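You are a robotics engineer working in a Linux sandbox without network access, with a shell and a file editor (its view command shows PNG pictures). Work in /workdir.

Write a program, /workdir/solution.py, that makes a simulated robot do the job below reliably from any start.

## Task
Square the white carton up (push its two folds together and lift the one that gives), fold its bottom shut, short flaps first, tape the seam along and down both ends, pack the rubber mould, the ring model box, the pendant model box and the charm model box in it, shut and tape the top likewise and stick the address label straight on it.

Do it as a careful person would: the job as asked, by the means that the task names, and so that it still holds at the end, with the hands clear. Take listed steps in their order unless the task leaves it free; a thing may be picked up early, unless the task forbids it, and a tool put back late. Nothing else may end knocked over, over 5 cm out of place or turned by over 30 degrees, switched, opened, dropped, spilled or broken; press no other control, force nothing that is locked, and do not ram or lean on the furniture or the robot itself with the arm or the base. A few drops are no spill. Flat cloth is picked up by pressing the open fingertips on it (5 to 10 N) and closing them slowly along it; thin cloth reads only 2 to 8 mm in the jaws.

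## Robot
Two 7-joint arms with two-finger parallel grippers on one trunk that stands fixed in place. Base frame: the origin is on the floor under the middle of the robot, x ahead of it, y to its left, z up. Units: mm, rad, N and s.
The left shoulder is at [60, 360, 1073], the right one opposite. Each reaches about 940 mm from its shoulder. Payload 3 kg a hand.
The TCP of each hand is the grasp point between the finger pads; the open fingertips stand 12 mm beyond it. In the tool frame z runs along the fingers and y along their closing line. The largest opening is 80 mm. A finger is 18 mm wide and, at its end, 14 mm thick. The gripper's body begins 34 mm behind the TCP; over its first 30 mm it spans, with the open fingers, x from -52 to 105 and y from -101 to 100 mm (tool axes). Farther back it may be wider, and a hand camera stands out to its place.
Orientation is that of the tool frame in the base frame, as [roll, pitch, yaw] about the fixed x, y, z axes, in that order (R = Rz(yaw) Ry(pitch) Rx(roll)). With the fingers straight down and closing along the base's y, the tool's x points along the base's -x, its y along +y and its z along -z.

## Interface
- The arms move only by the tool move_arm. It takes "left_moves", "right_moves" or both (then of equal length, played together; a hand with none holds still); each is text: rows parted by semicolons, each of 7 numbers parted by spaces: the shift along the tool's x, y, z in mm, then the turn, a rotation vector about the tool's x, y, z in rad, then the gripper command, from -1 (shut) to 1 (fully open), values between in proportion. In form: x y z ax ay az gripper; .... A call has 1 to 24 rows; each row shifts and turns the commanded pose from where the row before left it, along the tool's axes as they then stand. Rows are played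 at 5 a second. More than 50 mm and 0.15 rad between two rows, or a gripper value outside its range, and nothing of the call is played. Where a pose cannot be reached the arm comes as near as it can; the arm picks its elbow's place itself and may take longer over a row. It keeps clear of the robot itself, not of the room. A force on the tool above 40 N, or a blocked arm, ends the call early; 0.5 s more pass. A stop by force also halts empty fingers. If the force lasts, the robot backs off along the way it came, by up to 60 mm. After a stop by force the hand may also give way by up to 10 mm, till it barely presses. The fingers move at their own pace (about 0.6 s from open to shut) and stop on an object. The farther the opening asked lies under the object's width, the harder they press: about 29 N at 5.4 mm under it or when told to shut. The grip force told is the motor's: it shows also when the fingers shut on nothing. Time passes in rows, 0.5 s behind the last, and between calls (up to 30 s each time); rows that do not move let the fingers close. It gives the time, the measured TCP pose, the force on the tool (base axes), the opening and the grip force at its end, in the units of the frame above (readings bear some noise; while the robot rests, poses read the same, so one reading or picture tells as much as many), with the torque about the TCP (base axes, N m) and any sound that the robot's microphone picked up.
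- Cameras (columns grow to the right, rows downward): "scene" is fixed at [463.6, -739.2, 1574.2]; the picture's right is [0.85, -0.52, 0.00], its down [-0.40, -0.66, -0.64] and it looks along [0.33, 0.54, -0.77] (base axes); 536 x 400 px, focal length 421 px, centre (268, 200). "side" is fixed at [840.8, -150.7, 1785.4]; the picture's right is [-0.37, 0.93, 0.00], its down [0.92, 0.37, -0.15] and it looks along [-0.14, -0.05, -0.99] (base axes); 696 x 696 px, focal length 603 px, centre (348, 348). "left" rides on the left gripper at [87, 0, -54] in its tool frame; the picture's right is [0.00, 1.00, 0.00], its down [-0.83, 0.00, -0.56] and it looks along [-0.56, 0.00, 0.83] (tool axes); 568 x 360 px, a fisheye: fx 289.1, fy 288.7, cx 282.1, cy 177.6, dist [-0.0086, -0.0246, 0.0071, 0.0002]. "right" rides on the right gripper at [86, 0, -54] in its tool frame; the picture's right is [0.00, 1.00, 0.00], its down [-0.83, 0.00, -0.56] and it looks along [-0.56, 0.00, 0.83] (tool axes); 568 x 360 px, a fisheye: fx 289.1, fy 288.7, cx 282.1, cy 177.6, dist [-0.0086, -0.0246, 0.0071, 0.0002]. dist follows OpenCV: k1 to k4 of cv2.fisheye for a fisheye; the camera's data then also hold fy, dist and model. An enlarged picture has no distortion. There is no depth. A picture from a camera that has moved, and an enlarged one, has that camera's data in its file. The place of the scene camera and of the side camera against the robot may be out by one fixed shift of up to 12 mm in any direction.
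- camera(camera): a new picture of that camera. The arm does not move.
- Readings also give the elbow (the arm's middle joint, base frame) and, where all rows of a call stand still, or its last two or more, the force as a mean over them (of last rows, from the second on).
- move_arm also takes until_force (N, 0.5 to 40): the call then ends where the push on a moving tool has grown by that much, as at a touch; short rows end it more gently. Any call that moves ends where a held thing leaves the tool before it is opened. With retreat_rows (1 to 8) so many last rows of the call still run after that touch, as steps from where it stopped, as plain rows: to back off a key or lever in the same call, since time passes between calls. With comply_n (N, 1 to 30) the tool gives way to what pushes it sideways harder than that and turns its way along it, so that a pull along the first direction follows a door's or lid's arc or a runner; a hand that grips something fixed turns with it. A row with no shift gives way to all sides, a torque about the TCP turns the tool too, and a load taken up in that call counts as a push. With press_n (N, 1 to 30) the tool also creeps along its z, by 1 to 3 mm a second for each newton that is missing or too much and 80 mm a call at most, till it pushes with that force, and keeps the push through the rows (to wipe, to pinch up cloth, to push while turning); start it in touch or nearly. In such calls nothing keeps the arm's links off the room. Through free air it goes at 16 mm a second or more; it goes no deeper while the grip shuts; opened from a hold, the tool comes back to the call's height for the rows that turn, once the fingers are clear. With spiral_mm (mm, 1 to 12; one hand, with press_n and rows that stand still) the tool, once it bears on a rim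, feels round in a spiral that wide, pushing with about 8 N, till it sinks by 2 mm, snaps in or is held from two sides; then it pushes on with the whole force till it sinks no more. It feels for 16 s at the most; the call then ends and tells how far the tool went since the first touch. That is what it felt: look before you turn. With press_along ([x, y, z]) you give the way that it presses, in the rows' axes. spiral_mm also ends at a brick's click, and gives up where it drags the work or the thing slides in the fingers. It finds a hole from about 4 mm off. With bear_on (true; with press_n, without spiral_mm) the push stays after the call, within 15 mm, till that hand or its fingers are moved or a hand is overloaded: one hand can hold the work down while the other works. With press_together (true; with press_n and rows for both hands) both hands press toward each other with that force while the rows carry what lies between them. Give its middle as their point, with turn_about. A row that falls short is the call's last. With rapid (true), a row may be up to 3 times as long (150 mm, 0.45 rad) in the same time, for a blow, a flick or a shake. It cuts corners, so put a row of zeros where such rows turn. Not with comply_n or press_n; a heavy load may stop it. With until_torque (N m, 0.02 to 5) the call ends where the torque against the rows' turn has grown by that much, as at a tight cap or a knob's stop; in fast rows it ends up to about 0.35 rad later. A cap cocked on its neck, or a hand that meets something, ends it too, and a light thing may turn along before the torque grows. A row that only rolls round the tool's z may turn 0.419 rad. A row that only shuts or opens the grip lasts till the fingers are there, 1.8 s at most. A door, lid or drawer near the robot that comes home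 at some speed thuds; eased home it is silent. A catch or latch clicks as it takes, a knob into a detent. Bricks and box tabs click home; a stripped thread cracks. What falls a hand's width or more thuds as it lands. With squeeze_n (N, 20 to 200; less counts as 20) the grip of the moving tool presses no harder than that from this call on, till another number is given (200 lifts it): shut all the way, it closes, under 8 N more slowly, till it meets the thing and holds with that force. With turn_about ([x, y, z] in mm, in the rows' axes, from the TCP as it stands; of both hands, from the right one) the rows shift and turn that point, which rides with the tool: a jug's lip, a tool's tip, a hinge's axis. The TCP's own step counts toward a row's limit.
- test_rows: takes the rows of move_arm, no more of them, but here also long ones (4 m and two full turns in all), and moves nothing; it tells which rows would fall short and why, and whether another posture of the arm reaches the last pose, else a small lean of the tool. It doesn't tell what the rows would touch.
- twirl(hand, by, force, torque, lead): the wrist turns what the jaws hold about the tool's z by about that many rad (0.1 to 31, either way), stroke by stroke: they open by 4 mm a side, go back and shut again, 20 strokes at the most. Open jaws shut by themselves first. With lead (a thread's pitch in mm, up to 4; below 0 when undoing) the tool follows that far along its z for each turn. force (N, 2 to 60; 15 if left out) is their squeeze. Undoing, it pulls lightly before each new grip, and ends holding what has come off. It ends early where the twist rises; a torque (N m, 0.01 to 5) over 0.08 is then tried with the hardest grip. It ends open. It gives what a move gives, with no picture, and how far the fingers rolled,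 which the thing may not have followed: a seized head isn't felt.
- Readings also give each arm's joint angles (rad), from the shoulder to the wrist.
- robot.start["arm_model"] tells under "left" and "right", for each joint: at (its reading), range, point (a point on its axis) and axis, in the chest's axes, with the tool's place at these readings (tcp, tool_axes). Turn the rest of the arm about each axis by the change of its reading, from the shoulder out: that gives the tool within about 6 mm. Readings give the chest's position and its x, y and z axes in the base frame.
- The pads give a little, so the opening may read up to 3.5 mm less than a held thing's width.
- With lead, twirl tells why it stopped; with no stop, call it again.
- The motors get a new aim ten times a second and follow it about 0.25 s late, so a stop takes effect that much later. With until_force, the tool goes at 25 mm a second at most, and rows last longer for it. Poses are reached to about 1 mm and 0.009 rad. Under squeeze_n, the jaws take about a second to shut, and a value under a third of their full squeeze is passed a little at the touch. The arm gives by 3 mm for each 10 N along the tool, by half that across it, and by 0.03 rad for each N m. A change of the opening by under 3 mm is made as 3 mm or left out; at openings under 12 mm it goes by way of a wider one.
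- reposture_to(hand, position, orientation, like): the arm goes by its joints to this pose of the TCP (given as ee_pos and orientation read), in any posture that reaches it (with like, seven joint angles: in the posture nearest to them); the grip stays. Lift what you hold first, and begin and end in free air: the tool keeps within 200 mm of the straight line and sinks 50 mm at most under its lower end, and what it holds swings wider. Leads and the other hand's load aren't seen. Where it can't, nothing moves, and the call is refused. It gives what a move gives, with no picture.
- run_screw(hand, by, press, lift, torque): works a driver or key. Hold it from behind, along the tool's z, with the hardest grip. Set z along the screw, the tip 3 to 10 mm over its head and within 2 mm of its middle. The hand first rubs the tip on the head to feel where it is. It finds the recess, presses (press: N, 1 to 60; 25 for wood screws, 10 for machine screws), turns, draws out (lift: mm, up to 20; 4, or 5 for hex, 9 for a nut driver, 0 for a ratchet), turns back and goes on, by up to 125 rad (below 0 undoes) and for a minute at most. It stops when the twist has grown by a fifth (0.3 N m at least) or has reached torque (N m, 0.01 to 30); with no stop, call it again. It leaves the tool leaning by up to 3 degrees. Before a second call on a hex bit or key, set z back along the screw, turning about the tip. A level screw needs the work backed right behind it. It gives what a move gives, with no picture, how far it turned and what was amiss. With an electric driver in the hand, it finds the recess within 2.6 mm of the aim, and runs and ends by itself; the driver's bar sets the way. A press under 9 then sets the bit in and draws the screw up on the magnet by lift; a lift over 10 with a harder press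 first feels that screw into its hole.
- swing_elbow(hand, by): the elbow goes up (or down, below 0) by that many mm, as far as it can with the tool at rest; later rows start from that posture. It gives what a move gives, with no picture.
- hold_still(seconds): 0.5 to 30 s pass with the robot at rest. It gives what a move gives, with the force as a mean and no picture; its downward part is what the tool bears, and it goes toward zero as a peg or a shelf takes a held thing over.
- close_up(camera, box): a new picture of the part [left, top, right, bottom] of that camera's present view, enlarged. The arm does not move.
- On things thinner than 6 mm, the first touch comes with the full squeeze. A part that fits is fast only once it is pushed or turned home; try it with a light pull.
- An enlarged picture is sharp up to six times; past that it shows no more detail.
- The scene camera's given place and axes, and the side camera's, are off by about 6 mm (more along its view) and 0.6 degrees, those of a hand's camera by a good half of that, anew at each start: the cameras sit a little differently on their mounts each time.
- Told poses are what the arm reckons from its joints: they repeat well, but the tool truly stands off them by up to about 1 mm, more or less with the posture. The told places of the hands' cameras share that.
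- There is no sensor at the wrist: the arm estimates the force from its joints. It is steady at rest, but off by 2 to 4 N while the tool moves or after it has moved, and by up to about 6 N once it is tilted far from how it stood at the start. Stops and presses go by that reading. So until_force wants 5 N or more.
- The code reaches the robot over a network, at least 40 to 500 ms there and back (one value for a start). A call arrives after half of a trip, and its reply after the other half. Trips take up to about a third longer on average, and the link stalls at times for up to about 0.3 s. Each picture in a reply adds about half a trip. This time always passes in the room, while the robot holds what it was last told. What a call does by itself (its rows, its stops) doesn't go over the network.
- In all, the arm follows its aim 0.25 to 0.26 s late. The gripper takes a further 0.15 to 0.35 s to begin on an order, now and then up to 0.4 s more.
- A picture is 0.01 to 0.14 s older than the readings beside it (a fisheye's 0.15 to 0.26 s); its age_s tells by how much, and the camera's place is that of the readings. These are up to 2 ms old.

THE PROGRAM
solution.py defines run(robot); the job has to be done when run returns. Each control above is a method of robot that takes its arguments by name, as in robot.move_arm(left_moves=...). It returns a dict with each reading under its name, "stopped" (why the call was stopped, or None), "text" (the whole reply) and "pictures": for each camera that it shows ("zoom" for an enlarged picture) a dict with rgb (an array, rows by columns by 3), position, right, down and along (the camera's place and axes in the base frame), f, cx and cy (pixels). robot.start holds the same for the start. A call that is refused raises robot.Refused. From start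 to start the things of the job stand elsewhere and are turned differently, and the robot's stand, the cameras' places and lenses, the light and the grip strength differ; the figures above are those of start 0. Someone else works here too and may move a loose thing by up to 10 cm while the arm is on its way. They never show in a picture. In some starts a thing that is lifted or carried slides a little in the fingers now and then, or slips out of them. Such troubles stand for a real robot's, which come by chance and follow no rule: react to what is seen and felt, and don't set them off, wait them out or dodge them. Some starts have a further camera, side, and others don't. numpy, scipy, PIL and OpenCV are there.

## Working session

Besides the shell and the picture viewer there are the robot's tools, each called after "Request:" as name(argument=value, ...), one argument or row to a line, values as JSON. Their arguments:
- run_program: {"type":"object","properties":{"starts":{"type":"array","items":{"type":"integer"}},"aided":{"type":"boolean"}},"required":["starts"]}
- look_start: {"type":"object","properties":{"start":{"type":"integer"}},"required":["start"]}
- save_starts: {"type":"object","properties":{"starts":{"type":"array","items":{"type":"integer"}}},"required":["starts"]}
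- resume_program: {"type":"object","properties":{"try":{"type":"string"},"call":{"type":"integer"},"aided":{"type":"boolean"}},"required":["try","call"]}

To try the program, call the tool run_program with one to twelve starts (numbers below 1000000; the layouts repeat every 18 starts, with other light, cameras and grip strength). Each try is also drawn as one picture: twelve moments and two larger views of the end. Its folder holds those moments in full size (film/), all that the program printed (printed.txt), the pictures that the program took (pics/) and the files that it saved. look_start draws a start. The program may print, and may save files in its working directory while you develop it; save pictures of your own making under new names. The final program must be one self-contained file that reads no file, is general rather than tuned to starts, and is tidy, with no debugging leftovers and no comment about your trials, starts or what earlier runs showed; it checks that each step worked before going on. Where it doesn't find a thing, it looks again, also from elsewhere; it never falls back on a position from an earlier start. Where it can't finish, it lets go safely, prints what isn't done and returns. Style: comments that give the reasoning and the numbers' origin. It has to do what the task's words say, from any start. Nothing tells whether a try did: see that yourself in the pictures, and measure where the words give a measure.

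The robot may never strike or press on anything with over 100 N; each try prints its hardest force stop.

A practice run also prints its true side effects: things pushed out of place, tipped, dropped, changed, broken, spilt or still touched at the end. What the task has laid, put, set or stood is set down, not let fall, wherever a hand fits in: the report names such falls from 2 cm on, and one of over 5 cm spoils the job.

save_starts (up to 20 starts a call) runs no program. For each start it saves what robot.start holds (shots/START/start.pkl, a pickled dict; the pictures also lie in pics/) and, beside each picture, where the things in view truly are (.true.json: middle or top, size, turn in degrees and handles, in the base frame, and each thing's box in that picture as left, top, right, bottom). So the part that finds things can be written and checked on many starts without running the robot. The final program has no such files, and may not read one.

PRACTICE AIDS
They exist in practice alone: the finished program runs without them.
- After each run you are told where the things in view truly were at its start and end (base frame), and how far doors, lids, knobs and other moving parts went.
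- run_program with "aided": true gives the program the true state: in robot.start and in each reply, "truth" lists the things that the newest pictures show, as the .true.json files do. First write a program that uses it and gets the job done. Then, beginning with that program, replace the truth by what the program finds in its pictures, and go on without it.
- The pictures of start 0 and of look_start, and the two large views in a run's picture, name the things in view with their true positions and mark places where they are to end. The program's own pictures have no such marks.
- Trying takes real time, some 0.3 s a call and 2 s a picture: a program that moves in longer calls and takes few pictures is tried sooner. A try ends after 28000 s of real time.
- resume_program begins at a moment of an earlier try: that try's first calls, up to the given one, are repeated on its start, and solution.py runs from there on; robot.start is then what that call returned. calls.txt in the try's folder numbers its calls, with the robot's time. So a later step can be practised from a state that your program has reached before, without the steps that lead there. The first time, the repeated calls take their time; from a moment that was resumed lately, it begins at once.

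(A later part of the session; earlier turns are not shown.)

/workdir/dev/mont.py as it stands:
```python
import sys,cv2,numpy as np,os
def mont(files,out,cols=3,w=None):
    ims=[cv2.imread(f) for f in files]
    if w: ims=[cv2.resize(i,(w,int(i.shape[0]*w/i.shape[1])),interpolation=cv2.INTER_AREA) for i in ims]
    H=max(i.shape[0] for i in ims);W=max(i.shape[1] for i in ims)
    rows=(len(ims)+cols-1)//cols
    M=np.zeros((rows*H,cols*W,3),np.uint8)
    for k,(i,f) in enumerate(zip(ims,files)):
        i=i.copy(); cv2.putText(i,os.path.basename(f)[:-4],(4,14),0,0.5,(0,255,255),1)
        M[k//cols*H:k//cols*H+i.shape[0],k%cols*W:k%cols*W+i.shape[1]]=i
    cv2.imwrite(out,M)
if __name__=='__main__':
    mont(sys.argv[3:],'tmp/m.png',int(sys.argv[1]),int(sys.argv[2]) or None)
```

```bash
cd /workdir && cat src/c_sight.py src/e_eyes.py
```

```text
# ---------------------------------------------------------------- sight

CELL = 1.25     # mm a cell of the plan, about a pixel of a hand camera at working distance
PLAN = np.dstack(np.mgrid[200:1200:CELL, -950:650:CELL])    # all that the hands can reach

# Colours as log(red / green) and log(blue / green), less the same of the bench top,
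# which takes out each camera's exposure and colour cast.
HUES = {"bench": (0, 0), "grey": (-0.26, 0.32), "green": (-0.75, -0.11), "red": (0.6, 0.23),
        "blue": (-0.57, 0.76), "amber": (0.04, -0.5)}


def plan(z, stride=1):
    return np.insert(PLAN[::stride, ::stride], 2, z, axis=2)


def sample(image, pixels):
    return cv2.remap(image, pixels.astype(np.float32), None, cv2.INTER_LINEAR)


class Picture:
    """A hand camera's picture without distortion; seen marks what the robot doesn't hide."""

    def __init__(self, data, hand):
        self.hand = hand
        self.told = Pose(data["position"], np.column_stack([data[k] for k in ("right", "down", "along")]))
        self.pose, self.f = self.told, data["f"]
        self.rgb, self.centre = data["rgb"], vec(data["cx"], data["cy"])
        self.seen = np.ones(self.rgb.shape[:2], np.float32)
        if data.get("model") == "fisheye":
            self.centre = vec(420, 280)
            lens = np.array([[self.f, 0, data["cx"]], [0, data["fy"], data["cy"]], Z])
            plain = np.array([[self.f, 0, 420], [0, self.f, 280], Z])
            pixels = np.dstack(cv2.fisheye.initUndistortRectifyMap(
                lens, vec(*data["dist"]), np.eye(3), plain, (840, 560), cv2.CV_32FC1))
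            self.rgb, self.seen = sample(self.rgb, pixels), sample(self.seen, pixels)

    def project(self, points):
        local = self.pose.inverse() @ points
        return self.centre + self.f * local[..., :2] / np.maximum(local[..., 2:], 5)

    def outline(self, shape):
        image = np.zeros(self.seen.shape, np.float32)
        for corners in self.project(shape):
            cv2.fillConvexPoly(image, cv2.convexHull(np.int32(corners * 16)), 1, shift=4)
        return image

    def hide(self, shape):
        self.seen = self.seen * (1 - self.outline(shape))

    def sort_colours(self, bench):
        """Shares each pixel out among the colours; grey is white where it outshines the bench."""
        light = np.log((cv2.GaussianBlur(np.float32(self.rgb), (0, 0), 0.6) + 2) / np.float32(bench + 2))
        hue = light[..., ::2] - light[..., 1:2]
        self.shade = cv2.GaussianBlur(np.dstack([light[..., 1], 1.5 * hue]), (0, 0), 0.7)
        shares = softmax([-30 * ((hue - np.float32(h)) ** 2).sum(-1) for h in HUES.values()], axis=0)
        self.colours = dict(zip(HUES, shares))
        # A blurred border passes through other hues on its way to the bench's.
        for name in ("green", "red", "blue", "amber"):
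            self.colours[name] = np.minimum(cv2.dilate(self.colours[name], np.ones((5, 5))), 1 - shares[0])
        self.colours["white"] = self.colours["grey"] * expit(15 * light[..., 1])
        self.colours["dark"] = self.colours["grey"] - self.colours["white"]

    def edges(self, shape, colour, reach):
        """How much the picture shows of an edge at each mm across the visible edges of a shape.

        With a colour, only the outline counts, and only where that colour ends. Gives which
        points of the rim were used, their normals (in mm a pixel) and the strengths.
        """
        points, ways, owners = rim(shape)
        pixels = self.project(points)[:, None]
        normal = unit(self.project(points + ways)[:, None] - pixels)[..., ::-1] * (1, -1)
        used = sample(cv2.erode(self.seen, np.ones((9, 9))), pixels)[:, 0] > 0.99
        if colour:
            inside = self.outline(shape)
            sense = sample(inside, pixels - 2.5 * normal) - sample(inside, pixels + 2.5 * normal)
            used &= np.abs(sense[:, 0]) > 0.9
            normal = normal * np.sign(sense)[..., None]
        used &= ~screened(points, owners, self.pose.p, shape)
        pixels, normal = pixels[used], normal[used]
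        scale = norm(points[used] - self.pose.p)[:, None, None] / self.f
        line = pixels + np.arange(-reach, reach + 1)[:, None] * normal / scale
        strength = np.zeros(line.shape[:2])
        if used.any():
            image = self.colours[colour] if colour else self.shade
            drop = sample(image, line - 1.3 * normal) - sample(image, line + 1.3 * normal)
            strength = np.maximum(drop, 0) if colour else 1 - np.exp(-(norm(drop) / 0.12) ** 2)
            strength *= sample(cv2.erode(self.seen, np.ones((7, 7))), line)
        return used, (normal * scale)[:, 0], strength


def rim(shape):
    """Points every 5 mm along a shape's edges, the directions of the edges there, and their boxes."""
    start, end = shape[:, EDGES].reshape(-1, 2, 3).transpose(1, 0, 2)
    count = norm(end - start).round() // 5
    edge, step = np.nonzero(np.arange(count.max()) < count[:, None])
    way = (end - start)[edge]
    return start[edge] + way * ((step + 0.5) / count[edge])[:, None], unit(way), edge // len(EDGES)


def screened(points, owners, eye, shape):
    """Which points of a shape's rim lie behind one of its boxes, or where another joins on."""
    hidden = np.zeros(len(points), bool)
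    for k, corners in enumerate(shape):
        sides = corners[[4, 2, 1]] - corners[0]
        start, way = np.array([points - corners[0], unit(eye - points)]) @ np.linalg.inv(sides)
        grown = np.where(owners == k, -0.05, 0.3)[:, None] / norm(sides)
        cuts = np.sort(np.array([-grown - start, 1 + grown - start]) / (way + 1e-9), axis=0)
        hidden |= cuts[1].min(1) > np.maximum(cuts[0].max(1), 0)
    return hidden


def climb(changes, slopes, offsets, strength, blurs):
    """Moves several sets of changes uphill in edge strength; gives the one that ends highest.

    A change shifts each point across its edge by offsets + change @ slopes. The points are
    drawn to the edges near them, as far as the blur reaches; those with none near don't count.
    """
    steps = np.arange(strength.shape[1])
    for blur in blurs:
        soft = gaussian_filter1d(np.dstack([strength, strength * steps]), blur, axis=1, mode="constant")
        floor = 0.2 / (1 + blur)
        for _ in range(6):
            across = offsets + changes @ slopes
            mass, moment = sample(soft, np.dstack([across, np.indices(across.shape)[1]])).transpose(2, 0, 1)
            square = (slopes * (mass / (mass + floor))[:, None]) @ slopes.T + blur ** 2 * np.eye(len(slopes))
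            pull = ((moment - mass * offsets) / (mass + floor)) @ slopes.T
            changes = np.linalg.solve(square, pull[..., None])[..., 0]
    return changes[np.argmax(np.log(mass + floor).sum(1) - norm(changes) ** 2 / 2)]


def fit(model, guess, spread, pictures, colour=None):
    """Varies the numbers of model(numbers), a shape, till its edges lie on those in the pictures.

    spread tells how far each number may be off; the first is a length. Gives the numbers and
    the share of the edges that fit.
    """
    rng, change = np.random.default_rng(0), np.zeros(len(guess))
    for width, tries in ((1, 60), (0.6, 30), (0.2, 6), (0, 1)):
        numbers, reach = guess + change * spread, int(4 * width * spread[0]) + 6
        shape = model(numbers)
        points, ways, _ = rim(shape)
        varied = np.array([rim(model(numbers + 0.01 * step))[0] for step in np.diag(spread)])
        used, normals, strength = zip(*[picture.edges(shape, colour, reach) for picture in pictures])
        slopes = np.hstack([((picture.project(varied[:, u]) - picture.project(points[u])) * n).sum(-1) / 0.01
                            for picture, u, n in zip(pictures, used, normals)])
        strength = np.vstack(strength)
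        if len(strength) < 8:
            return guess, 0
        few = slice(None, None, len(strength) * tries // 20000 + 1)
        change = climb(change + width * rng.normal(size=(tries, len(guess))), slopes[:, few],
                       (reach - change @ slopes)[few], strength[few], np.geomspace(1 + width * spread[0] / 2, 1, 4))
    # A shape that is off lengthwise still fits along its sides, so its ends count separately.
    sides = np.abs(np.vstack([ways[u] for u in used]) @ ways[0]) > 0.7
    fits = strength[:, reach - 2:reach + 3].max(1) > 0.35
    return guess + change * spread, min(fits[part].sum() / (part.sum() + 3) for part in (sides, ~sides))


def best_fit(fits, least):
    """The first of some fits that is plainly right, else the best if it reaches that share."""
    best = None
    plain = least + 0.2
    for found, share in fits:
        if share > least:
            best, least = found, share
        if share > plain:
            break
    return best


def locate(shape, guess, pictures, colour, reach=8, rise=0):
    """Fits the pose of a shape that stands upright, its height within rise."""
    swing = min(np.degrees(reach / norm(shape[..., :2]).max()), 20)
    numbers, share = fit(lambda v: spot(*v) @ shape, vec(*guess.p, guess.yaw),
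                         vec(reach, reach, rise, swing), pictures, colour)
    return spot(*numbers), share


def shown(pictures, points, *colours):
    """For a table of points, the share of the pictures seeing them that show such colours."""
    both = 0
    for picture in pictures:
        share = sum(picture.colours[name] for name in colours)
        both += sample(np.dstack([share * picture.seen, picture.seen]), picture.project(points))
    return both[..., 0] / (both[..., 1] + 0.05)


def search(shape, pictures, colour, z, taken):
    """The poses at which a shape's top best covers a colour, with bench or floor round it.

    White amid the colour counts too, as the boxes bear labels. A thing's sides show in some
    pictures only, which squaring the shares plays down. Nothing is sought within the shape taken.
    """
    half, cells = np.ptp(shape, (0, 1))[:2] / 2, plan(z + shape[..., 2].max(), 2)
    amid = cv2.morphologyEx(shown(pictures, cells, colour), cv2.MORPH_CLOSE, np.ones((17, 17)))
    inner = amid * shown(pictures, cells, *{colour, "white"}) * (distances(cells, taken) > 0)
    outer = shown(pictures, cells, "bench", "dark")
    count = int((norm(half) + 20) / CELL / 2)
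    grid = 2 * CELL * np.dstack(np.mgrid[-count:count + 1, -count:count + 1])
    scores = []
    for yaw in range(0, 180, 6):
        beyond = (np.abs(grid @ turn(Z, yaw)[:2, :2]) - half).max(-1)
        top, ring = beyond < 0, np.abs(beyond - 10) < 5
        scores.append(cv2.filter2D(inner, -1, top / top.sum()) * cv2.filter2D(outer, -1, ring / ring.sum()))
    best, yaws = np.max(scores, axis=0), 6 * np.argmax(scores, axis=0)
    for _ in range(4):
        cell = np.unravel_index(best.argmax(), best.shape)
        yield spot(*cells[cell][:2], z, yaws[cell])
        best[norm(cells - cells[cell]) < 20] = 0


def shared_details(pictures, z):
    """Pairs of pictures that show the same detail, and their lines of sight to it.

    Details are matched in plans at a rough bench height z, where they look alike from all sides.
    """
    sift, rays, looks = cv2.SIFT_create(1500, contrastThreshold=0.015), [], []
    for picture in pictures:
        pixels = picture.project(plan(z))
        seen = cv2.erode(np.uint8(sample(picture.seen, pixels) > 0.99), np.ones((15, 15)))
        keys, look = sift.detectAndCompute(sample(picture.rgb, pixels), seen)
        places = np.array([[*(PLAN[0, 0] + CELL * vec(*key.pt[::-1])), z] for key in keys])
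        rays.append(unit(picture.pose.inverse() @ places))
        looks.append(look)
    views, local = [], []
    for i, j in zip(*np.triu_indices(len(pictures), 1)):
        for best, second in cv2.BFMatcher().knnMatch(looks[i], looks[j], 2):
            if best.distance < 0.75 * second.distance:
                views.append((i, j))
                local.append((rays[i][best.queryIdx], rays[j][best.trainIdx]))
    return np.array(views), np.array(local)


def calibrate(pictures, views, local, rise=None):
    """How the hand cameras sit on their mounts, and the places of the details they share.

    Lines of sight to a detail must meet. That says little about the height of it all;
    rise tells by how much a touch has found it higher.
    """
    def mounts(x):
        # In units of the stated mounting errors, 3 mm and 0.35 degrees.
        return {hand: Pose(3 * v[:3], Rotation.from_rotvec(0.006 * v[3:]).as_matrix())
                for hand, v in zip(HANDS, x.reshape(2, 6))}

    def meet(x):
        cameras = [picture.told @ mounts(x)[picture.hand] for picture in pictures]
        a, b = np.array([camera.p for camera in cameras])[views.T]
        u, v = np.einsum("nkij,nkj->kni", np.array([camera.R for camera in cameras])[views], local)
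        normal = np.cross(u, v)
        far = (np.cross(b - a, v) * normal).sum(1) / norm(normal) ** 2
        return ((b - a) * unit(normal)).sum(1), a + far[:, None] * u

    x = np.zeros(12)
    for gate in (15, 4, 1.5):
        close = np.abs(meet(x)[0]) < gate
        views, local = views[close], local[close]
        x = least_squares(lambda x: np.append(meet(x)[0], 0.5 * x), x, loss="soft_l1", f_scale=gate / 3).x
    if rise is not None:
        level = meet(x)[1][:, 2] + rise
        x = least_squares(lambda x: np.r_[meet(x)[0], 0.5 * x, 30 * np.median(meet(x)[1][:, 2] - level)], x).x
    return mounts(x), meet(x)[1]


# ---------------------------------------------------------------- finding things

class Thing:
    """What to look for: the colour and shape of a telling part, and the room the whole takes up."""

    def __init__(self, colour, shape, bulk=None, detail=None):
        self.colour, self.shape, self.bulk = colour, shape, shape if bulk is None else bulk
        self.detail = detail

    def locate(self, guess, pictures, rise):
        if self.detail is None:
            return locate(self.shape, guess, pictures, self.colour, rise=rise)
        return locate(np.vstack([self.shape, self.detail]), guess, pictures, None, rise=rise)


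# In packing order: the two large boxes go underneath.
GOODS = {"pendant model box": Thing("blue", brick(70, 48, 30)),
         "ring model box": Thing("red", brick(52, 52, 36)),
         "charm model box": Thing("amber", brick(60, 45, 30)),
         "rubber mould": Thing("green", brick(66, 48, 21))}
# The flat carton lies on its left part only. The gun is known by its handle (x toward its
# roll), the feeder by the label on it (x away from the label's free end).
THINGS = {"carton": Thing("white", boxes((-178, 30, -122, 122, 6, 7), (-80, 178, -123, 123, 11, 12),
                                          (-180, 180, -47, 47, 6, 8))),
          "gun": Thing("red", boxes((-64, 64, -10.5, 10.5, 14, 44)),
                       boxes((-66, 70, -12, 12, 0, 46), (66, 178, -30, 82, 0, 59), (150, 242, -48, 25, 0, 59)),
                       spot(121, 26.5, 55) @ disc(35.7)),
          "feeder": Thing("white", boxes((-57, 57, -38, 38, 74.5, 75)),
                          boxes((-33, 86, -61, 61, 0, 76), (-57, -33, -38, 38, 70, 76))),
          **GOODS}
LEAFLET = Pose(0 * Z, turn(Y, 30)) @ boxes((0, 3, -210, 210, 0, 300))      # an A3 sheet, leaning back
CAMERA = vec(86.5, 0, -54)      # in the tool frame; it looks 34 degrees past the fingers' direction
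# Camera x, y, heading and angle from the vertical. They cover the arms' common reach, and their
# headings differ widely so that they also show how the cameras are mounted.
SURVEY = {"left": ((430, 250, 0, 25), (460, -60, 60, 30), (480, 0, -15, 18), (600, 420, -80, 45)),
          "right": ((500, -240, 10, 22), (600, -200, -75, 35), (430, -520, 0, 25), (600, -580, 80, 45))}


def viewpoint(place, yaw, angle):
    R = lean(turn(Z, yaw) @ X, angle - 34)
    return Pose(place - R @ CAMERA, R)


def carton_shape(lower, upper, skew=90):
    """The opened carton: how far in the flaps of each end are, and the angle between its walls.

    The flaps are listed as far, left, near, right. Shut ones join, as tape hides their seam.
    """
    parts = []
    sides = 2 * [(LENGTH / 2, WIDTH / 2, SHORT_CREASE), (WIDTH / 2, LENGTH / 2, LONG_CREASE)]
    for k, (out, half, height) in enumerate(sides):
        side = spot(0, 0, 0, 90 * k)
        parts.append(side @ boxes((out, out + BOARD, -half, half, -height, height)))
        for end, angle in ((-1, lower[k]), (1, upper[k])):
            crease = side @ Pose(vec(out + BOARD / 2, 0, height), turn(Y, -angle))
            parts.append(crease @ brick(BOARD, 2 * half - 4, FLAP + (angle == 90)) * (1, 1, end))
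    return np.vstack(parts) @ np.array([X, vec(cos(skew), sin(skew), 0), Z])


class Eyes:
    """The hand cameras and what they have found; keeps the rig's picture of the room up to date."""

    def __init__(self, rig):
        self.rig = rig
        self.mounts, self.bench_colour, self.places = {}, {}, {}
        self.top = self.front = self.right = self.left = None
        self.lower = self.upper = self.skew = None      # of the carton, once it is opened

    def shoot(self, hand):
        rig = self.rig
        picture = Picture(rig.robot.camera(camera=hand)["pictures"][hand], hand)
        jaw = rig.opening(hand) / 2
        finger = boxes((-11, 11, jaw - 2, jaw + 19, -34, 13), (-14, 16, jaw - 3, jaw + 35, -34, -12),
                       (-30, 33, 0, 100, -45, -31))
        picture.hide(rig.pose(hand) @ np.vstack([finger, finger * (1, -1, 1)]))
        picture.hide(np.array([ball[:3] + 0.9 * ball[3] * (2 * CORNERS - 1) @ picture.pose.R.T
                               for ball in rig.other_arm(hand)[0]
                               if (picture.pose.inverse() @ ball[:3])[2] > ball[3]]).reshape(-1, 8, 3))
        if self.mounts:
            picture.pose = picture.told @ self.mounts[hand]
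            picture.sort_colours(self.bench_colour[hand])
        return picture

    def look(self, hand, target, yaw, distance=360, angle=35):
        """A picture of a point, from as near that heading as the arm comes with ease."""
        views = []
        for aside in (0, -20, 20, -45, 45, -75, 75):
            for slant in (angle, angle - 15, angle + 10):
                ray = turn(Z, yaw + aside) @ vec(sin(slant), 0, -cos(slant))
                # The fingers hide the far side of the picture, so the camera aims beyond the point.
                views.append([viewpoint(target - distance * ray, yaw + aside, slant + 8)])
        self.rig.travel(hand, *views)
        return self.shoot(hand)

    def look_round(self, hand):
        pictures = []
        for x, y, yaw, angle in SURVEY[hand]:
            self.rig.travel(hand, [viewpoint(vec(x, y, 1180), yaw, angle)])
            pictures.append(self.shoot(hand))
        return pictures

    def survey(self):
        """Calibrates the cameras and finds the bench and all on it."""
        rig = self.rig
        lowest = min(rig.pose(hand).p[2] for hand in HANDS)
        rig.room["bench"] = boxes((200, 2000, -1500, 1500, 0, min(lowest, 980) - 40))
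        rig.park("right")
        pictures = self.look_round("left") + self.look_round("right")
        details = shared_details(pictures, lowest - 270)
        self.mounts, points = calibrate(pictures, *details)
        for hand in HANDS:
            pixels = np.vstack([p.rgb[p.seen > 0.99] for p in pictures if p.hand == hand]).astype(float)
            self.bench_colour[hand] = np.median(pixels[pixels[:, 0] > 1.4 * pixels[:, 2]], axis=0)
        for picture in pictures:
            picture.pose = picture.told @ self.mounts[picture.hand]
            picture.sort_colours(self.bench_colour[picture.hand])
        # The lowest details are those on the flat carton.
        self.top = np.percentile(points[:, 2], 5) - 10
        self.furnish(pictures, points, rise=8)
        seen = np.median([place.p[2] for place in self.places.values()]) - 1

        rig.travel("right", *[[Pose(p + 50 * Z, lean(X, 0)), Pose(p, lean(X, 0))]
                              for p in self.free_spots(vec(500, -400, 0), 50)[:30]])
        self.top = rig.touch("right", -75 * Z).p[2] - TIP - 0.5
        rig.shift("right", 120 * Z)
        self.mounts, points = calibrate(pictures, *details, rise=self.top - seen)
        for picture in pictures:
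            picture.pose = picture.told @ self.mounts[picture.hand]
        self.furnish(pictures, points)

    def furnish(self, pictures, points, rise=0):
        cells = plan(self.top, 2)
        bench = shown(pictures, cells, "bench") > 0.5
        self.front = cells[np.argmax(bench.sum(1) > 0.3 * bench.sum(1).max()), 0, 0]
        self.right, self.left = cells[0, bench.sum(0) > 0.4 * bench.sum(0).max(), 1][[0, -1]]
        # The benches on either side are not mapped; the arms keep above and off them.
        self.rig.room["bench"] = boxes((self.front, 2000, -1500, 1500, 0, self.top))
        self.rig.room["neighbours"] = boxes(*[
            (self.front + back, 2000, edge + side * aside, side * 1500, 0, self.top + height)
            for edge, side in ((self.left, 1), (self.right, -1))
            for back, aside, height in ((0, 30, 45), (300, 100, 280))])
        for name in THINGS:
            self.recognise(name, pictures, rise)
        self.find_leaflet(pictures, points)

    def find_leaflet(self, pictures, points):
        """Its print gives many details in one leaning plane; its outline then gives its ends."""
        points = points[(points[:, 1] < self.left) & (points[:, 1] > self.right) & (points[:, 0] > self.front)]
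        points = points[distances(points, self.rig.obstacles("leaflet")) > 15]
        votes = []
        for yaw in range(-45, 46):
            local = spot(0, 0, self.top, yaw).inverse() @ points
            foot = local[:, 0] - local[:, 2] * sin(30) / cos(30)
            for x in foot[::len(foot) // 40 + 1]:
                along = local[np.abs(foot - x) < 4, 1]
                votes.append((len(along), x, np.percentile(along, [5, 95]).mean(), yaw))
        if votes:
            _, x, y, yaw = max(votes)
            guess = spot(0, 0, self.top, yaw) @ spot(x, y, 0)
            self.rig.room["leaflet"] = locate(LEAFLET, guess, pictures, "white", 40)[0] @ LEAFLET

    def recognise(self, name, pictures, rise=0):
        """Finds a thing in these pictures, where it was or else anywhere; gives its pose or None."""
        if name == "carton" and self.skew:
            return self.measure_carton(pictures)
        thing = THINGS[name]

        def guesses():
            if name in self.places:
                yield spot(*self.places[name].p[:2], self.top, self.places[name].yaw)
            for guess in search(thing.shape, pictures, thing.colour, self.top, self.rig.obstacles(name)):
                yield self.facing(name, guess, pictures)
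                if name in GOODS:
                    yield guess @ spot(0, 0, 0, 70)

        place = best_fit((thing.locate(guess, pictures, rise) for guess in guesses()), 0.55)
        return place and self.place(name, place)

    def place(self, name, pose):
        opened = name == "carton" and self.skew
        bulk = carton_shape(self.lower, self.upper, self.skew) if opened else THINGS[name].bulk
        self.places[name], self.rig.room[name] = pose, pose @ bulk
        return pose

    def measure_carton(self, pictures):
        """Fits the opened carton's pose, skew and upper flaps, from where it was or near there."""
        was = self.places["carton"]

        def pose(numbers):
            return Pose(was.p + vec(*numbers[:2], 0), turn(Z, numbers[2]) @ was.R)

        def model(numbers):
            return pose(numbers) @ carton_shape(self.lower, numbers[4:], numbers[3])

        spread = vec(14, 14, 4, 6, *np.where(self.upper == 90, 0, 14))
        shifts = sorted(np.mgrid[-90:91:45, -90:91:45].reshape(2, -1).T, key=norm)
        numbers = best_fit((fit(model, vec(*shift, 0, self.skew, *self.upper), spread, pictures)
                            for shift in shifts), 0.65)
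        if numbers is not None:
            self.skew, self.upper = numbers[3], numbers[4:]
            return self.place("carton", pose(numbers))

    @staticmethod
    def facing(name, guess, pictures):
        """Settles which way round an oblong lies."""
        def evidence(pose):
            if name == "gun":
                return shown(pictures, pose @ boxes((100, 145, 5, 45, 50, 58)), "red", "amber").mean()
            if name == "feeder":
                return shown(pictures, pose @ boxes((65, 78, -45, 45, 74, 75)), "dark").mean()
            return pose.R[:, 0] @ vec(0.3, -1, 0)

        return max(guess, guess @ spot(0, 0, 0, 180), key=evidence)

    def find(self, name, hand, pictures):
        """Like recognise, but looks again, and then from all round, if the thing isn't seen."""
        place = self.recognise(name, pictures) if pictures else None
        if not place and name in self.places:
            place = self.recognise(name, [self.look(hand, self.places[name].p, 0, 420, 25)])
        place = place or self.recognise(name, self.look_round(hand))
        if not place:
            raise Trouble("the %s was not found" % name)
        return place

    def free_spots(self, near, margin, swept=()):
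        """Points on the bench with so much room round them, the nearest first."""
        points = plan(self.top, 16).reshape(-1, 3)
        points = points[(points[:, 0] > self.front + margin) & (points[:, 1] > self.right + margin)
                        & (points[:, 1] < self.left - margin)]
        room = distances(points, self.rig.obstacles("bench"))
        for ball in swept:
            if ball[2] - ball[3] < self.top + 50:
                room = np.minimum(room, norm(points[:, :2] - ball[:2]) - ball[3])
        return sorted(points[room > margin], key=lambda p: norm((p - near)[:2]))
```

```bash
cd /workdir && cat dev/dbg.py dev/mk.sh dev/last.sh dev/off.py dev/ed.py; ls runs | tail -8; ls runs/071*/ | head -40
```

```text
# ---- development hooks (never part of the final program)
import builtins, pickle, time, traceback
np.set_printoptions(suppress=True,linewidth=200,precision=2)
def print(*a):
    with open('log.txt','a') as f: builtins.print(*a,file=f)
DBG={'n':0,'truth':{},'hop':False}
_note=Rig.note
def note(s,r):
    _note(s,r)
    if r.get('heard'): print('   heard',r['heard'])
    if r['stopped'] and 'as was asked' not in r['stopped']: print('   STOP',r['stopped'][:150])
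    for k,v in r.items():
        if 'out of reach' in k: print('   !',k,v)
Rig.note=note
_hop=Rig.hop
def hop(s,h,q):
    t=s.reading['time']; d=np.abs(q-s.joints(h)).max(); ok=_hop(s,h,q); e=np.abs(q-s.joints(h)).max()
    if not ok or e>0.15 or DBG['hop'] or s.reading['time']-t>6: print('   hop',h,ok,'d%.2f err %.2f %.1fs'%(d,e,s.reading['time']-t),q)
    return ok
Rig.hop=hop
_init=Rig.__init__
def init(s,robot):
    if 'arm_model' not in robot.start:
        r=robot.hold_still(seconds=0.5); pics=robot.start.get('pictures'); robot.start.update(r); robot.start.update(ARM); robot.start['pictures']=pics
    _init(s,robot); DBG['rig']=s
    for h in HANDS:
        if s.reading[h+'_finger_force']>15: s.jaws[h]=0
Rig.__init__=init
def st(tag,hs=HANDS):
    s=DBG['rig']; print(tag,'t=%.0f'%s.reading['time'],' | '.join('%s p%s F%s o%.1f'%(h[0],s.pose(h).p.round(1),s.force(h),s.opening(h)) for h in hs))
def tr(tag='',more=(),T=None):
    T={t['name']:t for t in (T or DBG['rig'].reading.get('truth') or [])}; DBG['truth'].update(T); o=[]
    for n,t in sorted(T.items()):
        if 'now' in t and 'carton' in n:
            if abs(t['now'])>.5 and 'back wall' not in n and not ('right wall' in n and 'white carton left wall' in T): o.append(''.join(w[0] for w in n.replace('back','K').split()[2:])+'=%g'%(round(t['now'],1 if 'wall' in n else 0)+0))
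        elif n=='white carton' or any(m in n for m in more): o.append('%s %s y%s t%s'%(n.split()[-1 if n=='white carton' else 0],[int(x) for x in t.get('centre',t.get('top'))],t['yaw'],t.get('tilt')))
    print('  T',tag,' '.join(o)); return DBG['truth']
def dproj(c,P):
    d=np.asarray(P,float)-c['position']; x,y,z=d@c['right'],d@c['down'],d@c['along']
    if c.get('model')=='fisheye':
        r=np.hypot(x,y)+1e-9; t=np.arctan2(r,z)
        return np.stack([c['cx']+c['f']*t*x/r,c['cy']+c['fy']*t*y/r],-1)
    return np.stack([c['cx']+c['f']*x/z,c['cy']+c['f']*y/z],-1)
def snap(cam,name=None,P=None,rad=220,more=()):
    robot=DBG['rig'].robot; r=robot.camera(camera=cam); p=r['pictures'][cam]; T=r.get('truth')
    if P is not None:
        uv=dproj(p,P); k=rad/norm(P-p['position'])*p['f']; H,W=p['rgb'].shape[:2]
        try: p=robot.close_up(camera=cam,box=[int(max(0,uv[0]-k)),int(max(0,uv[1]-k)),int(min(W,uv[0]+k)),int(min(H,uv[1]+k))])['pictures']['zoom']
        except Exception as e: print('zoom',e)
    if name:
        im=p['rgb'][:,:,::-1]; DBG['n']+=1; name='v%02d_%s'%(DBG['n'],name)
        cv2.imwrite(name+'.png',im[::-1,::-1] if cam in HANDS else im); pickle.dump(dict(p,poses={h:(DBG['rig'].pose(h).p,DBG['rig'].pose(h).R) for h in HANDS},truth=T),open(name+'.pkl','wb'))
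    return tr(name or '',more,T) if T else None
def campose(pos,target,right):
    al=unit(target-pos); r=unit(right-al*(right@al)); R=np.column_stack([r,np.cross(al,r),al])@np.array([[0,1,0],[-0.828,0,-0.561],[-0.561,0,0.828]])
    R=Rotation.from_matrix(R).as_matrix(); return Pose(pos-R@[86.5,0,-54],R)
def truecarton(up):
    T=DBG['truth']; c=vec(*T['white carton']['centre']); a=T['white carton']['yaw']; u=turn(Z,a)@X; w=np.cross(Z,u)*-up
    th=[t['now'] for n,t in T.items() if n.endswith(('left wall','right wall'))]; th=th[0] if th else 90
    m=c+76.75*(u*cos(th)+w*sin(th)); return spot(m[0],m[1],740,wrap(a+30,180)-30)
def plain(o):
    if isinstance(o,Pose): return ('@P',o.p,o.R)
    if isinstance(o,dict): return {k:plain(v) for k,v in o.items()}
    if isinstance(o,list): return [plain(v) for v in o]
    return o
def unplain(o):
    if isinstance(o,tuple) and len(o)==3 and isinstance(o[0],str) and o[0]=='@P': return Pose(o[1],o[2])
    if isinstance(o,dict): return {k:unplain(v) for k,v in o.items()}
    if isinstance(o,list): return [unplain(v) for v in o]
    return o
SKIP={'robot','arms','reading','rig','eyes','planner','steps'}
def parts(job): return dict(job=job,rig=job.rig,eyes=job.eyes)
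class Counted:
    def __init__(s,robot,n): s._r=robot; s.n=n; s.start=robot.start; s.Refused=robot.Refused
    def __getattr__(s,k):
        f=getattr(s._r,k)
        def g(**a):
            r=f(**a); s.n+=1; return r
        return g
_site=Planner.site
def site(s,*a):
    t=time.time(); r=_site(s,*a); print('  site',r.p.round(),round(r.yaw),'same' if r is a[0] else '',np.round(getattr(s,'last',[0])[:3],2),'%.0fs'%(time.time()-t)); return r
Planner.site=site
_shoot=Eyes.shoot
def shoot(s,h):
    r=s.rig.robot; got={}
    class R:
        def camera(_,**k): got.update(r.camera(**k)); return got
    s.rig.robot=R()
    try: p=_shoot(s,h)
    finally: s.rig.robot=r
    T=got.get('truth') or []; DBG['truth'].update({t['name']:t for t in T}); DBG['last']=T
    if KEEP: pickle.dump(dict(got['pictures'][h],hand=h,truth=T,reading={k:v for k,v in s.rig.reading.items() if k not in('pictures','truth')},eyes=plain({k:v for k,v in vars(s).items() if k not in SKIP}),room=s.rig.room,load=s.rig.load),open('shot_%04d.pkl'%r.n,'wb'))
    return p
Eyes.shoot=shoot
_fit=fit; SH=[]
def fit(*a):
    r=_fit(*a); SH.append(int(100*r[1])); return r
_rec=Eyes.recognise
def recognise(s,n,*a,**k):
    SH.clear(); was=s.places.get(n); r=_rec(s,n,*a,**k); t=DBG['truth'].get({'carton':'white carton'}.get(n,n))
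    if 'leaflet' in s.rig.room and len(a[0])<8 or r is None: print('  see',n.split()[0],'#%d'%s.rig.robot.n,r and '%s %.1f'%(r.p.round(1),r.yaw),'moved %.1f %.1f'%tuple(r.gap(was)*(1,57.3)) if r and was else '','q%d/%d'%(max(SH+[0]),len(SH)),*(('sk%.1f'%s.skew,s.upper.round(),truestate()) if n=='carton' and s.skew else ()),'true %s %s'%(t['centre'],t['yaw']) if t and n!='carton' else '')
    return r
Eyes.recognise=recognise
KEEP=True; UNTIL=99
def after(job): pass
def run(robot):
    import base64,zlib
    ck=pickle.loads(zlib.decompress(base64.b64decode(CK))) if CK else dict(i=0,n=0,state={})
    robot=Counted(robot,ck['n'])
    try:
        job=Job(robot); DBG['job']=job
        for k,v in ck['state'].items(): vars(parts(job)[k]).update(unplain(v))
        for i,(name,step) in list(enumerate(job.steps))[ck['i']:UNTIL]:
            t=time.time(); print('==',i,name,'#%d'%robot.n,'t=%.0f'%job.rig.reading['time']); step()
            pickle.dump(dict(i=i+1,n=robot.n,state={k:plain({a:b for a,b in vars(o).items() if a not in SKIP}) for k,o in parts(job).items()}),open('ck_%02d.pkl'%(i+1),'wb'))
        after(job); print('DONE #%d'%robot.n,'t=%.0f'%job.rig.reading['time'])
    except Exception: print('#%d'%robot.n,''.join(l for l in traceback.format_exc().splitlines(True) if '^^' not in l and 'File' not in l)[-900:]); st('fail'); snap('scene','fail',DBG['job'].eyes.places['carton'].p if 'carton' in DBG['job'].eyes.places else None,350)

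def truestate():
    T={t['name']:t for t in DBG.get('last',[])}; W={n.split()[2]:t for n,t in T.items() if n.endswith(' wall')}
    if not T: return ''
    if 'white carton' in T: W['front']=T['white carton']
    c=[(vec(*W[a]['centre'])+W[b]['centre'])/2 for a,b in (('left','right'),('front','back')) if a in W and b in W]
    return 'TRUE %s y%s sk%s %s'%((np.mean(c,0).round(1) if c else None),T.get('white carton',{}).get('yaw'),[t['now'] for n,t in W.items() if n in('left','right')][:1],' '.join(''.join(w[0] for w in n.replace('back','K').split()[2:4])+str(round(t['now'])) for n,t in sorted(T.items()) if n.endswith('flap') and abs(t['now'])>.9))

def gr(tag):
    rig=DBG['rig']; c=DBG['job'].carton; f=lambda P:c.inverse()@P@GUN_GRIP.inverse(); a,m=f(rig.aim['right']),f(rig.pose('right'))
    print(tag,'aim',(a.p-LID*Z).round(),'dev',(m.p-a.p).round(1),'sw %.0f'%np.degrees(np.arctan2(-m.R[0,0],-m.R[2,0])),'F',(rig.force('right')@c.R).round(1),'o%.1f'%rig.opening('right'),'L',(rig.force('left')@c.R).round())
#!/bin/bash
# usage: mk.sh [run-prefix step]  -> builds solution.py with debug hooks (dev/e1.py may override); prints the call to resume from
cd /workdir; cat src/*.py dev/armdata.py dev/dbg.py dev/e1.py > solution.py
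python3 - "$@" <<'P' 
import sys,glob,pickle,zlib,base64
ck=None
if len(sys.argv)>2:
    f=glob.glob(f'runs/{sys.argv[1]}*/ck_{int(sys.argv[2]):02d}.pkl'); f=sorted(f,key=len)[0]; raw=open(f,'rb').read(); ck=base64.b64encode(zlib.compress(raw)).decode(); print(f,'call',pickle.loads(raw)['n'])
open('solution.py','a').write('\nCK=%r\n'%ck)
P
python3 -m py_compile solution.py
#!/bin/bash
# usage: last.sh cols width  -> prints newest run's log, montage of its v*.png into tmp/m.png
d=$(ls -d /workdir/runs/* | sort -V | tail -1); echo $d; cut -c1-${CUT:-260} $d/log.txt | tail -${TAIL:-80}
cd /workdir; ls $d/v*.png >/dev/null 2>&1 && python3 dev/mont.py ${1:-3} ${2:-500} $d/v*.png
date
import glob,pickle,time
exec(''.join(open(f).read() for f in sorted(glob.glob('/workdir/src/*.py'))))
np.set_printoptions(suppress=True,linewidth=200,precision=2)
START=pickle.load(open('/workdir/shots/13/start.pkl','rb'))
ARMS={h:Arm(START,h) for h in HANDS}
TABLE=boxes((365,1200,-1500,1500,0,740))[0]
def rate(h,paths,tries=48,blocks=None):
    return ARMS[h].postures(subdivide(paths,50,.2),blocks or [TABLE],tries)
SURV=(0,2,3,5,6,7,9,10,12,14)
def truth(s):
    import json
    T={t['name']:t for f in glob.glob(f'/workdir/shots/{s%18}/pics/*.true.json') for t in json.load(open(f))['things']}
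    if s%18==7: T['white carton']=dict(centre=[744,-300,742],yaw=-127)
    return T
PAL={'bench':(40,70,110),'white':(255,255,255),'dark':(60,60,60),'green':(0,200,0),'red':(0,0,255),'blue':(255,60,0),'amber':(0,200,255)}
def classes(p): return np.uint8(sum(p.colours[k][...,None]*np.array(v) for k,v in PAL.items())*p.seen[...,None])

class Fake:
    class Refused(Exception): pass
    def __init__(s): s.start=START
def replay(f):
    """runs Eyes.survey on saved pictures"""
    D=pickle.load(open(f,'rb')); robot=Fake(); rig=Rig(robot); eyes=Eyes(rig); T={}
    def look_round(h):
        out=[]
        for d in D:
            if d['hand']==h:
                rig.reading=d['reading']; robot.camera=lambda camera:{'pictures':{h:d}}; out.append(eyes.shoot(h)); T.update({t['name']:t for t in d['truth'] or []})
        return out
    eyes.look_round=look_round; rig.park=rig.shift=lambda *a,**k:0; rig.travel=lambda h,*p:p[0]; rig.touch=lambda *a:Pose(vec(0,0,752.5))
    eyes.survey(); return eyes,T
def drawroom(room,extra=(),name=''):
    im=np.full((330,480,3),255,np.uint8); px=lambda P:np.int32(np.stack([(520-P[...,1])/2.9,(1200-P[...,0])/2.9],-1))
    for n,sh in room.items():
        for c in sh: cv2.fillConvexPoly(im,cv2.convexHull(px(c)),{'bench':(170,200,230),'neighbours':(220,220,220),'carton':(255,255,255),'leaflet':(150,150,150),'feeder':(0,0,0)}.get(n) or PAL[THINGS[n].colour])
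    for sh,col in extra:
        for c in sh: cv2.polylines(im,[cv2.convexHull(px(c))],True,col)
    cv2.putText(im,str(name),(3,20),0,.7,(0,0,255),2); return im
def grid(ims,n):
    ims=list(ims)+[0*ims[0]]*(-len(ims)%n); cv2.imwrite('/workdir/tmp/m.png',np.vstack([np.hstack(ims[i:i+n]) for i in range(0,len(ims),n)]))
def overlay(p,shapes,im=None):
    im=p.rgb[:,:,::-1].copy() if im is None else im; im=np.uint8(im*(0.5+0.5*p.seen[...,None]))
    for sh in shapes: cv2.drawContours(im,cv2.findContours(np.uint8(p.outline(sh)),cv2.RETR_EXTERNAL,1)[0],-1,(255,0,255))
    return im[::-1,::-1]
def world(s):
    d=pickle.load(open(f'/workdir/tmp/rooms/{s}.pkl','rb')); rig=Rig(Fake()); e=Eyes(rig); rig.room=d['room']; e.places={n:Pose(*v) for n,v in d['places'].items()}; e.front,e.right,e.left=d['edges']; e.top=740
    return rig,e,Planner(rig,e)
def unplain(o):
    if isinstance(o,tuple) and len(o)==3 and isinstance(o[0],str) and o[0]=='@P': return Pose(o[1],o[2])
    if isinstance(o,dict): return {k:unplain(v) for k,v in o.items()}
    if isinstance(o,list): return [unplain(v) for v in o]
    return o
def shots(run,*ns):
    """rebuilds eyes and pictures from saved shots (call numbers; all if none)"""
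    d=sorted(glob.glob(f'/workdir/runs/{run}*'),key=len)[0]; out=[]
    for f in [f'{d}/shot_{n:04d}.pkl' for n in ns] or sorted(glob.glob(d+'/shot_*')):
        s=pickle.load(open(f,'rb')); robot=Fake(); rig=Rig(robot); e=Eyes(rig); vars(e).update(unplain(s['eyes'])); rig.room=s['room']; rig.reading=s['reading']; rig.load=s['load']
        robot.camera=lambda camera:{'pictures':{camera:s}}; p=e.shoot(s['hand']); p.truth={t['name']:t for t in s['truth']}; p.n=int(f[-8:-4]); p.eyes=e; out.append(p)
    return e,out
def half(im,k=.6): return cv2.resize(im,None,fx=k,fy=k,interpolation=cv2.INTER_AREA)
def marks(p,shape,colour=None,im=None,k=1,crop=True):
    im=np.uint8(255*(p.rgb[:,:,::-1]/255.)**.7*(0.5+0.5*p.seen[...,None])); u,n,st=p.edges(shape,colour,2); q=p.project(rim(shape)[0][u])
    im=cv2.resize(im,None,fx=2,fy=2)
    for a,ok in zip(q,st.max(1)>.35): cv2.circle(im,tuple(np.int32(2*a+1)),1,(0,255,0) if ok else (0,0,255),-1)
    if len(q):
        c=(q.min(0)+q.max(0)); r=np.ptp(q,axis=0).max()+40; im=cv2.getRectSubPix(im,(int(2*r),int(2*r)),tuple(map(float,c)))
    return cv2.resize(im[::-1,::-1],(int(400*k),)*2,interpolation=cv2.INTER_AREA)
def truestate(T,near):
    """true centre, yaw, skew, flap angles by name"""
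    W={n.split()[2]:t for n,t in T.items() if n.endswith(' wall')}
    if 'white carton' in T: W['front']=T['white carton']
    c=[(vec(*W[a]['centre'])+W[b]['centre'])/2 for a,b in (('left','right'),('front','back')) if a in W and b in W]
    return (np.mean(c,0).round(1) if c else None),T.get('white carton',{}).get('yaw'),[t['now'] for n,t in W.items() if n in('left','right')][:1],{''.join(w[0] for w in n.replace('back','K').split()[2:4]):round(t['now']) for n,t in T.items() if n.endswith('flap') and abs(t['now'])>.9}
_fit=fit; SH=[]
def fit(*a):
    r=_fit(*a); SH.append(int(100*r[1])); return r
def sub(f,a,b):
    import glob
    f=glob.glob('/workdir/src/'+f+'*')[0] if len(f)==1 else f
    s=open(f).read(); assert s.count(a)==1,(f,a,s.count(a)); open(f,'w').write(s.replace(a,b))
def redef(f,name,text):
    """replaces a def (top level or method) by text"""
    import glob,re
    f=glob.glob('/workdir/src/'+f+'*')[0]; L=open(f).read().split('\n')
    i=[k for k,l in enumerate(L) if re.match(r'(    )?def '+name+r'\(',l)]; assert len(i)==1,(name,i); i=i[0]; ind=len(L[i])-len(L[i].lstrip())
    j=i+1
    while j<len(L) and (not L[j].strip() or len(L[j])-len(L[j].lstrip())>ind): j+=1
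    while not L[j-1].strip(): j-=1
    L[i:j]=text.strip('\n').split('\n') if text else []
    open(f,'w').write('\n'.join(L))
064_start0
065_start0
066_start0
067_start0
068_start0
069_start0
070_start0
071_start0
calls.txt
ck_08.pkl
ck_09.pkl
ck_10.pkl
ck_11.pkl
film
film.png
log.txt
pics
printed.txt
shot_0266.pkl
shot_0279.pkl
shot_0325.pkl
shot_0329.pkl
shot_0335.pkl
shot_0344.pkl
shot_0352.pkl
shot_0378.pkl
shot_0384.pkl
solution.py
v01_res.pkl
v01_res.png
v02_res.pkl
v02_res.png
v03_roll.pkl
v03_roll.png
v04_roll.pkl
v04_roll.png
v05_roll.pkl
v05_roll.png
```

```bash
cd /workdir && python3 dev/mont.py 2 520 runs/071_start0/v01_res.png runs/071_start0/v02_res.png runs/070_start0/v0[12]_res.png; grep -E "draw|press|heard|hold" runs/070_start0/log.txt | cut -c1-160 | head -50; echo; grep -E "draw|press|heard" runs/071_start0/log.txt | cut -c1-160 | head -50
```

```text
hold t=411 l p[ 572.7 -117.9  933.5] F[ 1.2  2.2 10.1] o69.1 | r p[ 845.5 -262.5 1176.6] F[ 5.6  6.6 -4.5] o22.0
  T v01_hold carton [590, -213, 864] y-28.0 t90 Kbf=83 fbf=83 lbf=89 lw=89.1 rbf=89
   heard rip
   heard rip, rip
   heard rip, rip
   heard rip, rip
   heard rip
   heard rip
   heard snap

draw aim [118.  -0. -55.] dev [-0.7  1.4 -0.9] sw 38 F [ 4.9  5.5 -4.3] o22.0 L [ 2.  0. 11.]
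  press aim [111.  -0. -55.] dev [ 2.6  1.2 -2. ] sw 37 F [ 9.5  6.1 -4.6] o22.4 L [-1.  1. 12.]
  press aim [107.  -0. -55.] dev [ 3.3  1.3 -2.3] sw 37 F [10.4  7.4 -4.5] o22.8 L [-2.  1. 12.]
  press aim [104.  -0. -55.] dev [ 3.1  0.8 -2.9] sw 37 F [11.8  7.4 -4.8] o23.3 L [-2.  1. 12.]
  press aim [101.  -0. -55.] dev [ 4.   0.4 -2.6] sw 37 F [12.3  7.1 -3.1] o23.8 L [-2.  1. 12.]
  press aim [ 98.  -0. -55.] dev [ 3.8  0.4 -2.1] sw 37 F [12.1  6.5 -4. ] o24.1 L [-2.  2. 11.]
  press aim [ 96.  -0. -55.] dev [ 3.9  0.3 -3.3] sw 37 F [12.1  7.  -3.6] o24.5 L [-3.  2. 12.]
   heard rip
draw aim [102.  -0.   4.] dev [-2.4  1.2  1.1] sw 36 F [ 3.8  5.6 -3.7] o24.5 L [-2.  2. 12.]
   heard rip, rip
draw aim [90. -0.  7.] dev [-6.5  0.4  6.3] sw 22 F [2.1 6.8 3.2] o22.0 L [-1.  1. 10.]
  press aim [90. -0.  9.] dev [-6.9  0.4  4.7] sw 22 F [1.  6.6 1. ] o22.0 L [-1.  0. 11.]
   heard rip
draw aim [40. -0.  9.] dev [-5.2  0.3  4.8] sw 16 F [5.  6.3 4.7] o22.0 L [-1.  1. 10.]
   heard rip, rip, rip, rip
   heard rip
draw aim [-100.   -0.   10.] dev [-0.6  0.4  4.5] sw -15 F [4.2 6.8 4.6] o21.8 L [ 0. -1. -1.]
draw aim [-116.   -0.   -6.] dev [-3.3  2.3 11.1] sw -71 F [-6.6  6.4  7.3] o22.0 L [ 4. -1. 12.]
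  press aim [-112.    0.   -6.] dev [-4.8  2.5 10.7] sw -71 F [-11.4   4.9   8.5] o22.1 L [ 7.  1. 11.]
  press aim [-111.    0.   -6.] dev [-4.1  2.7 10.6] sw -71 F [-11.    5.9   7.6] o22.1 L [ 8.  1. 12.]
  press aim [-108.   -0.   -6.] dev [-3.4  2.4 10.6] sw -71 F [-12.5   5.1   8. ] o22.2 L [ 7.  2. 13.]
  press aim [-105.   -0.   -6.] dev [-3.8  2.7 10.6] sw -71 F [-10.2   5.5   6.6] o22.2 L [ 9.  2. 11.]
  press aim [-102.   -0.   -6.] dev [-4.3  2.1 10.6] sw -71 F [-11.3   5.5   7.5] o22.2 L [ 8.  3. 11.]
  press aim [-100.   -0.   -6.] dev [-5.8  2.4 10.5] sw -71 F [-14.7   4.5   8.6] o22.2 L [ 8.  3. 11.]
draw aim [-99.   0. -56.] dev [-3.6  3.3 12.8] sw -72 F [-13.5   6.5   5.1] o28.1 L [10. -0. 10.]
   heard rip, rip
draw aim [-105.    0.  -56.] dev [12.9  2.1 17.8] sw -40 F [-1.5  7.4 15.7] o31.6 L [ 9.  0. 10.]
   heard rip
draw aim [-147.   -0.   70.] dev [-0.  -0.6  3.3] sw -20 F [ 3.2  4.9 -3.8] o22.3 L [ 4.  1. 11.]
   heard snap[ WARN:0@0.041] global loadsave.cpp:275 findDecoder imread_('runs/070_start0/v0[12]_res.png'): can't open/read file: check file path/integrity
Traceback (most recent call last):
  File "/workdir/dev/mont.py", line 13, in <module>
    mont(sys.argv[3:],'tmp/m.png',int(sys.argv[1]),int(sys.argv[2]) or None)
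    ~~~~^^^^^^^^^^^^^^^^^^^^^^^^^^^^^^^^^^^^^^^^^^^^^^^^^^^^^^^^^^^^^^^^^^^^
  File "/workdir/dev/mont.py", line 4, in mont
    if w: ims=[cv2.resize(i,(w,int(i.shape[0]*w/i.shape[1])),interpolation=cv2.INTER_AREA) for i in ims]
                                   ^^^^^^^
AttributeError: 'NoneType' object has no attribute 'shape'
```

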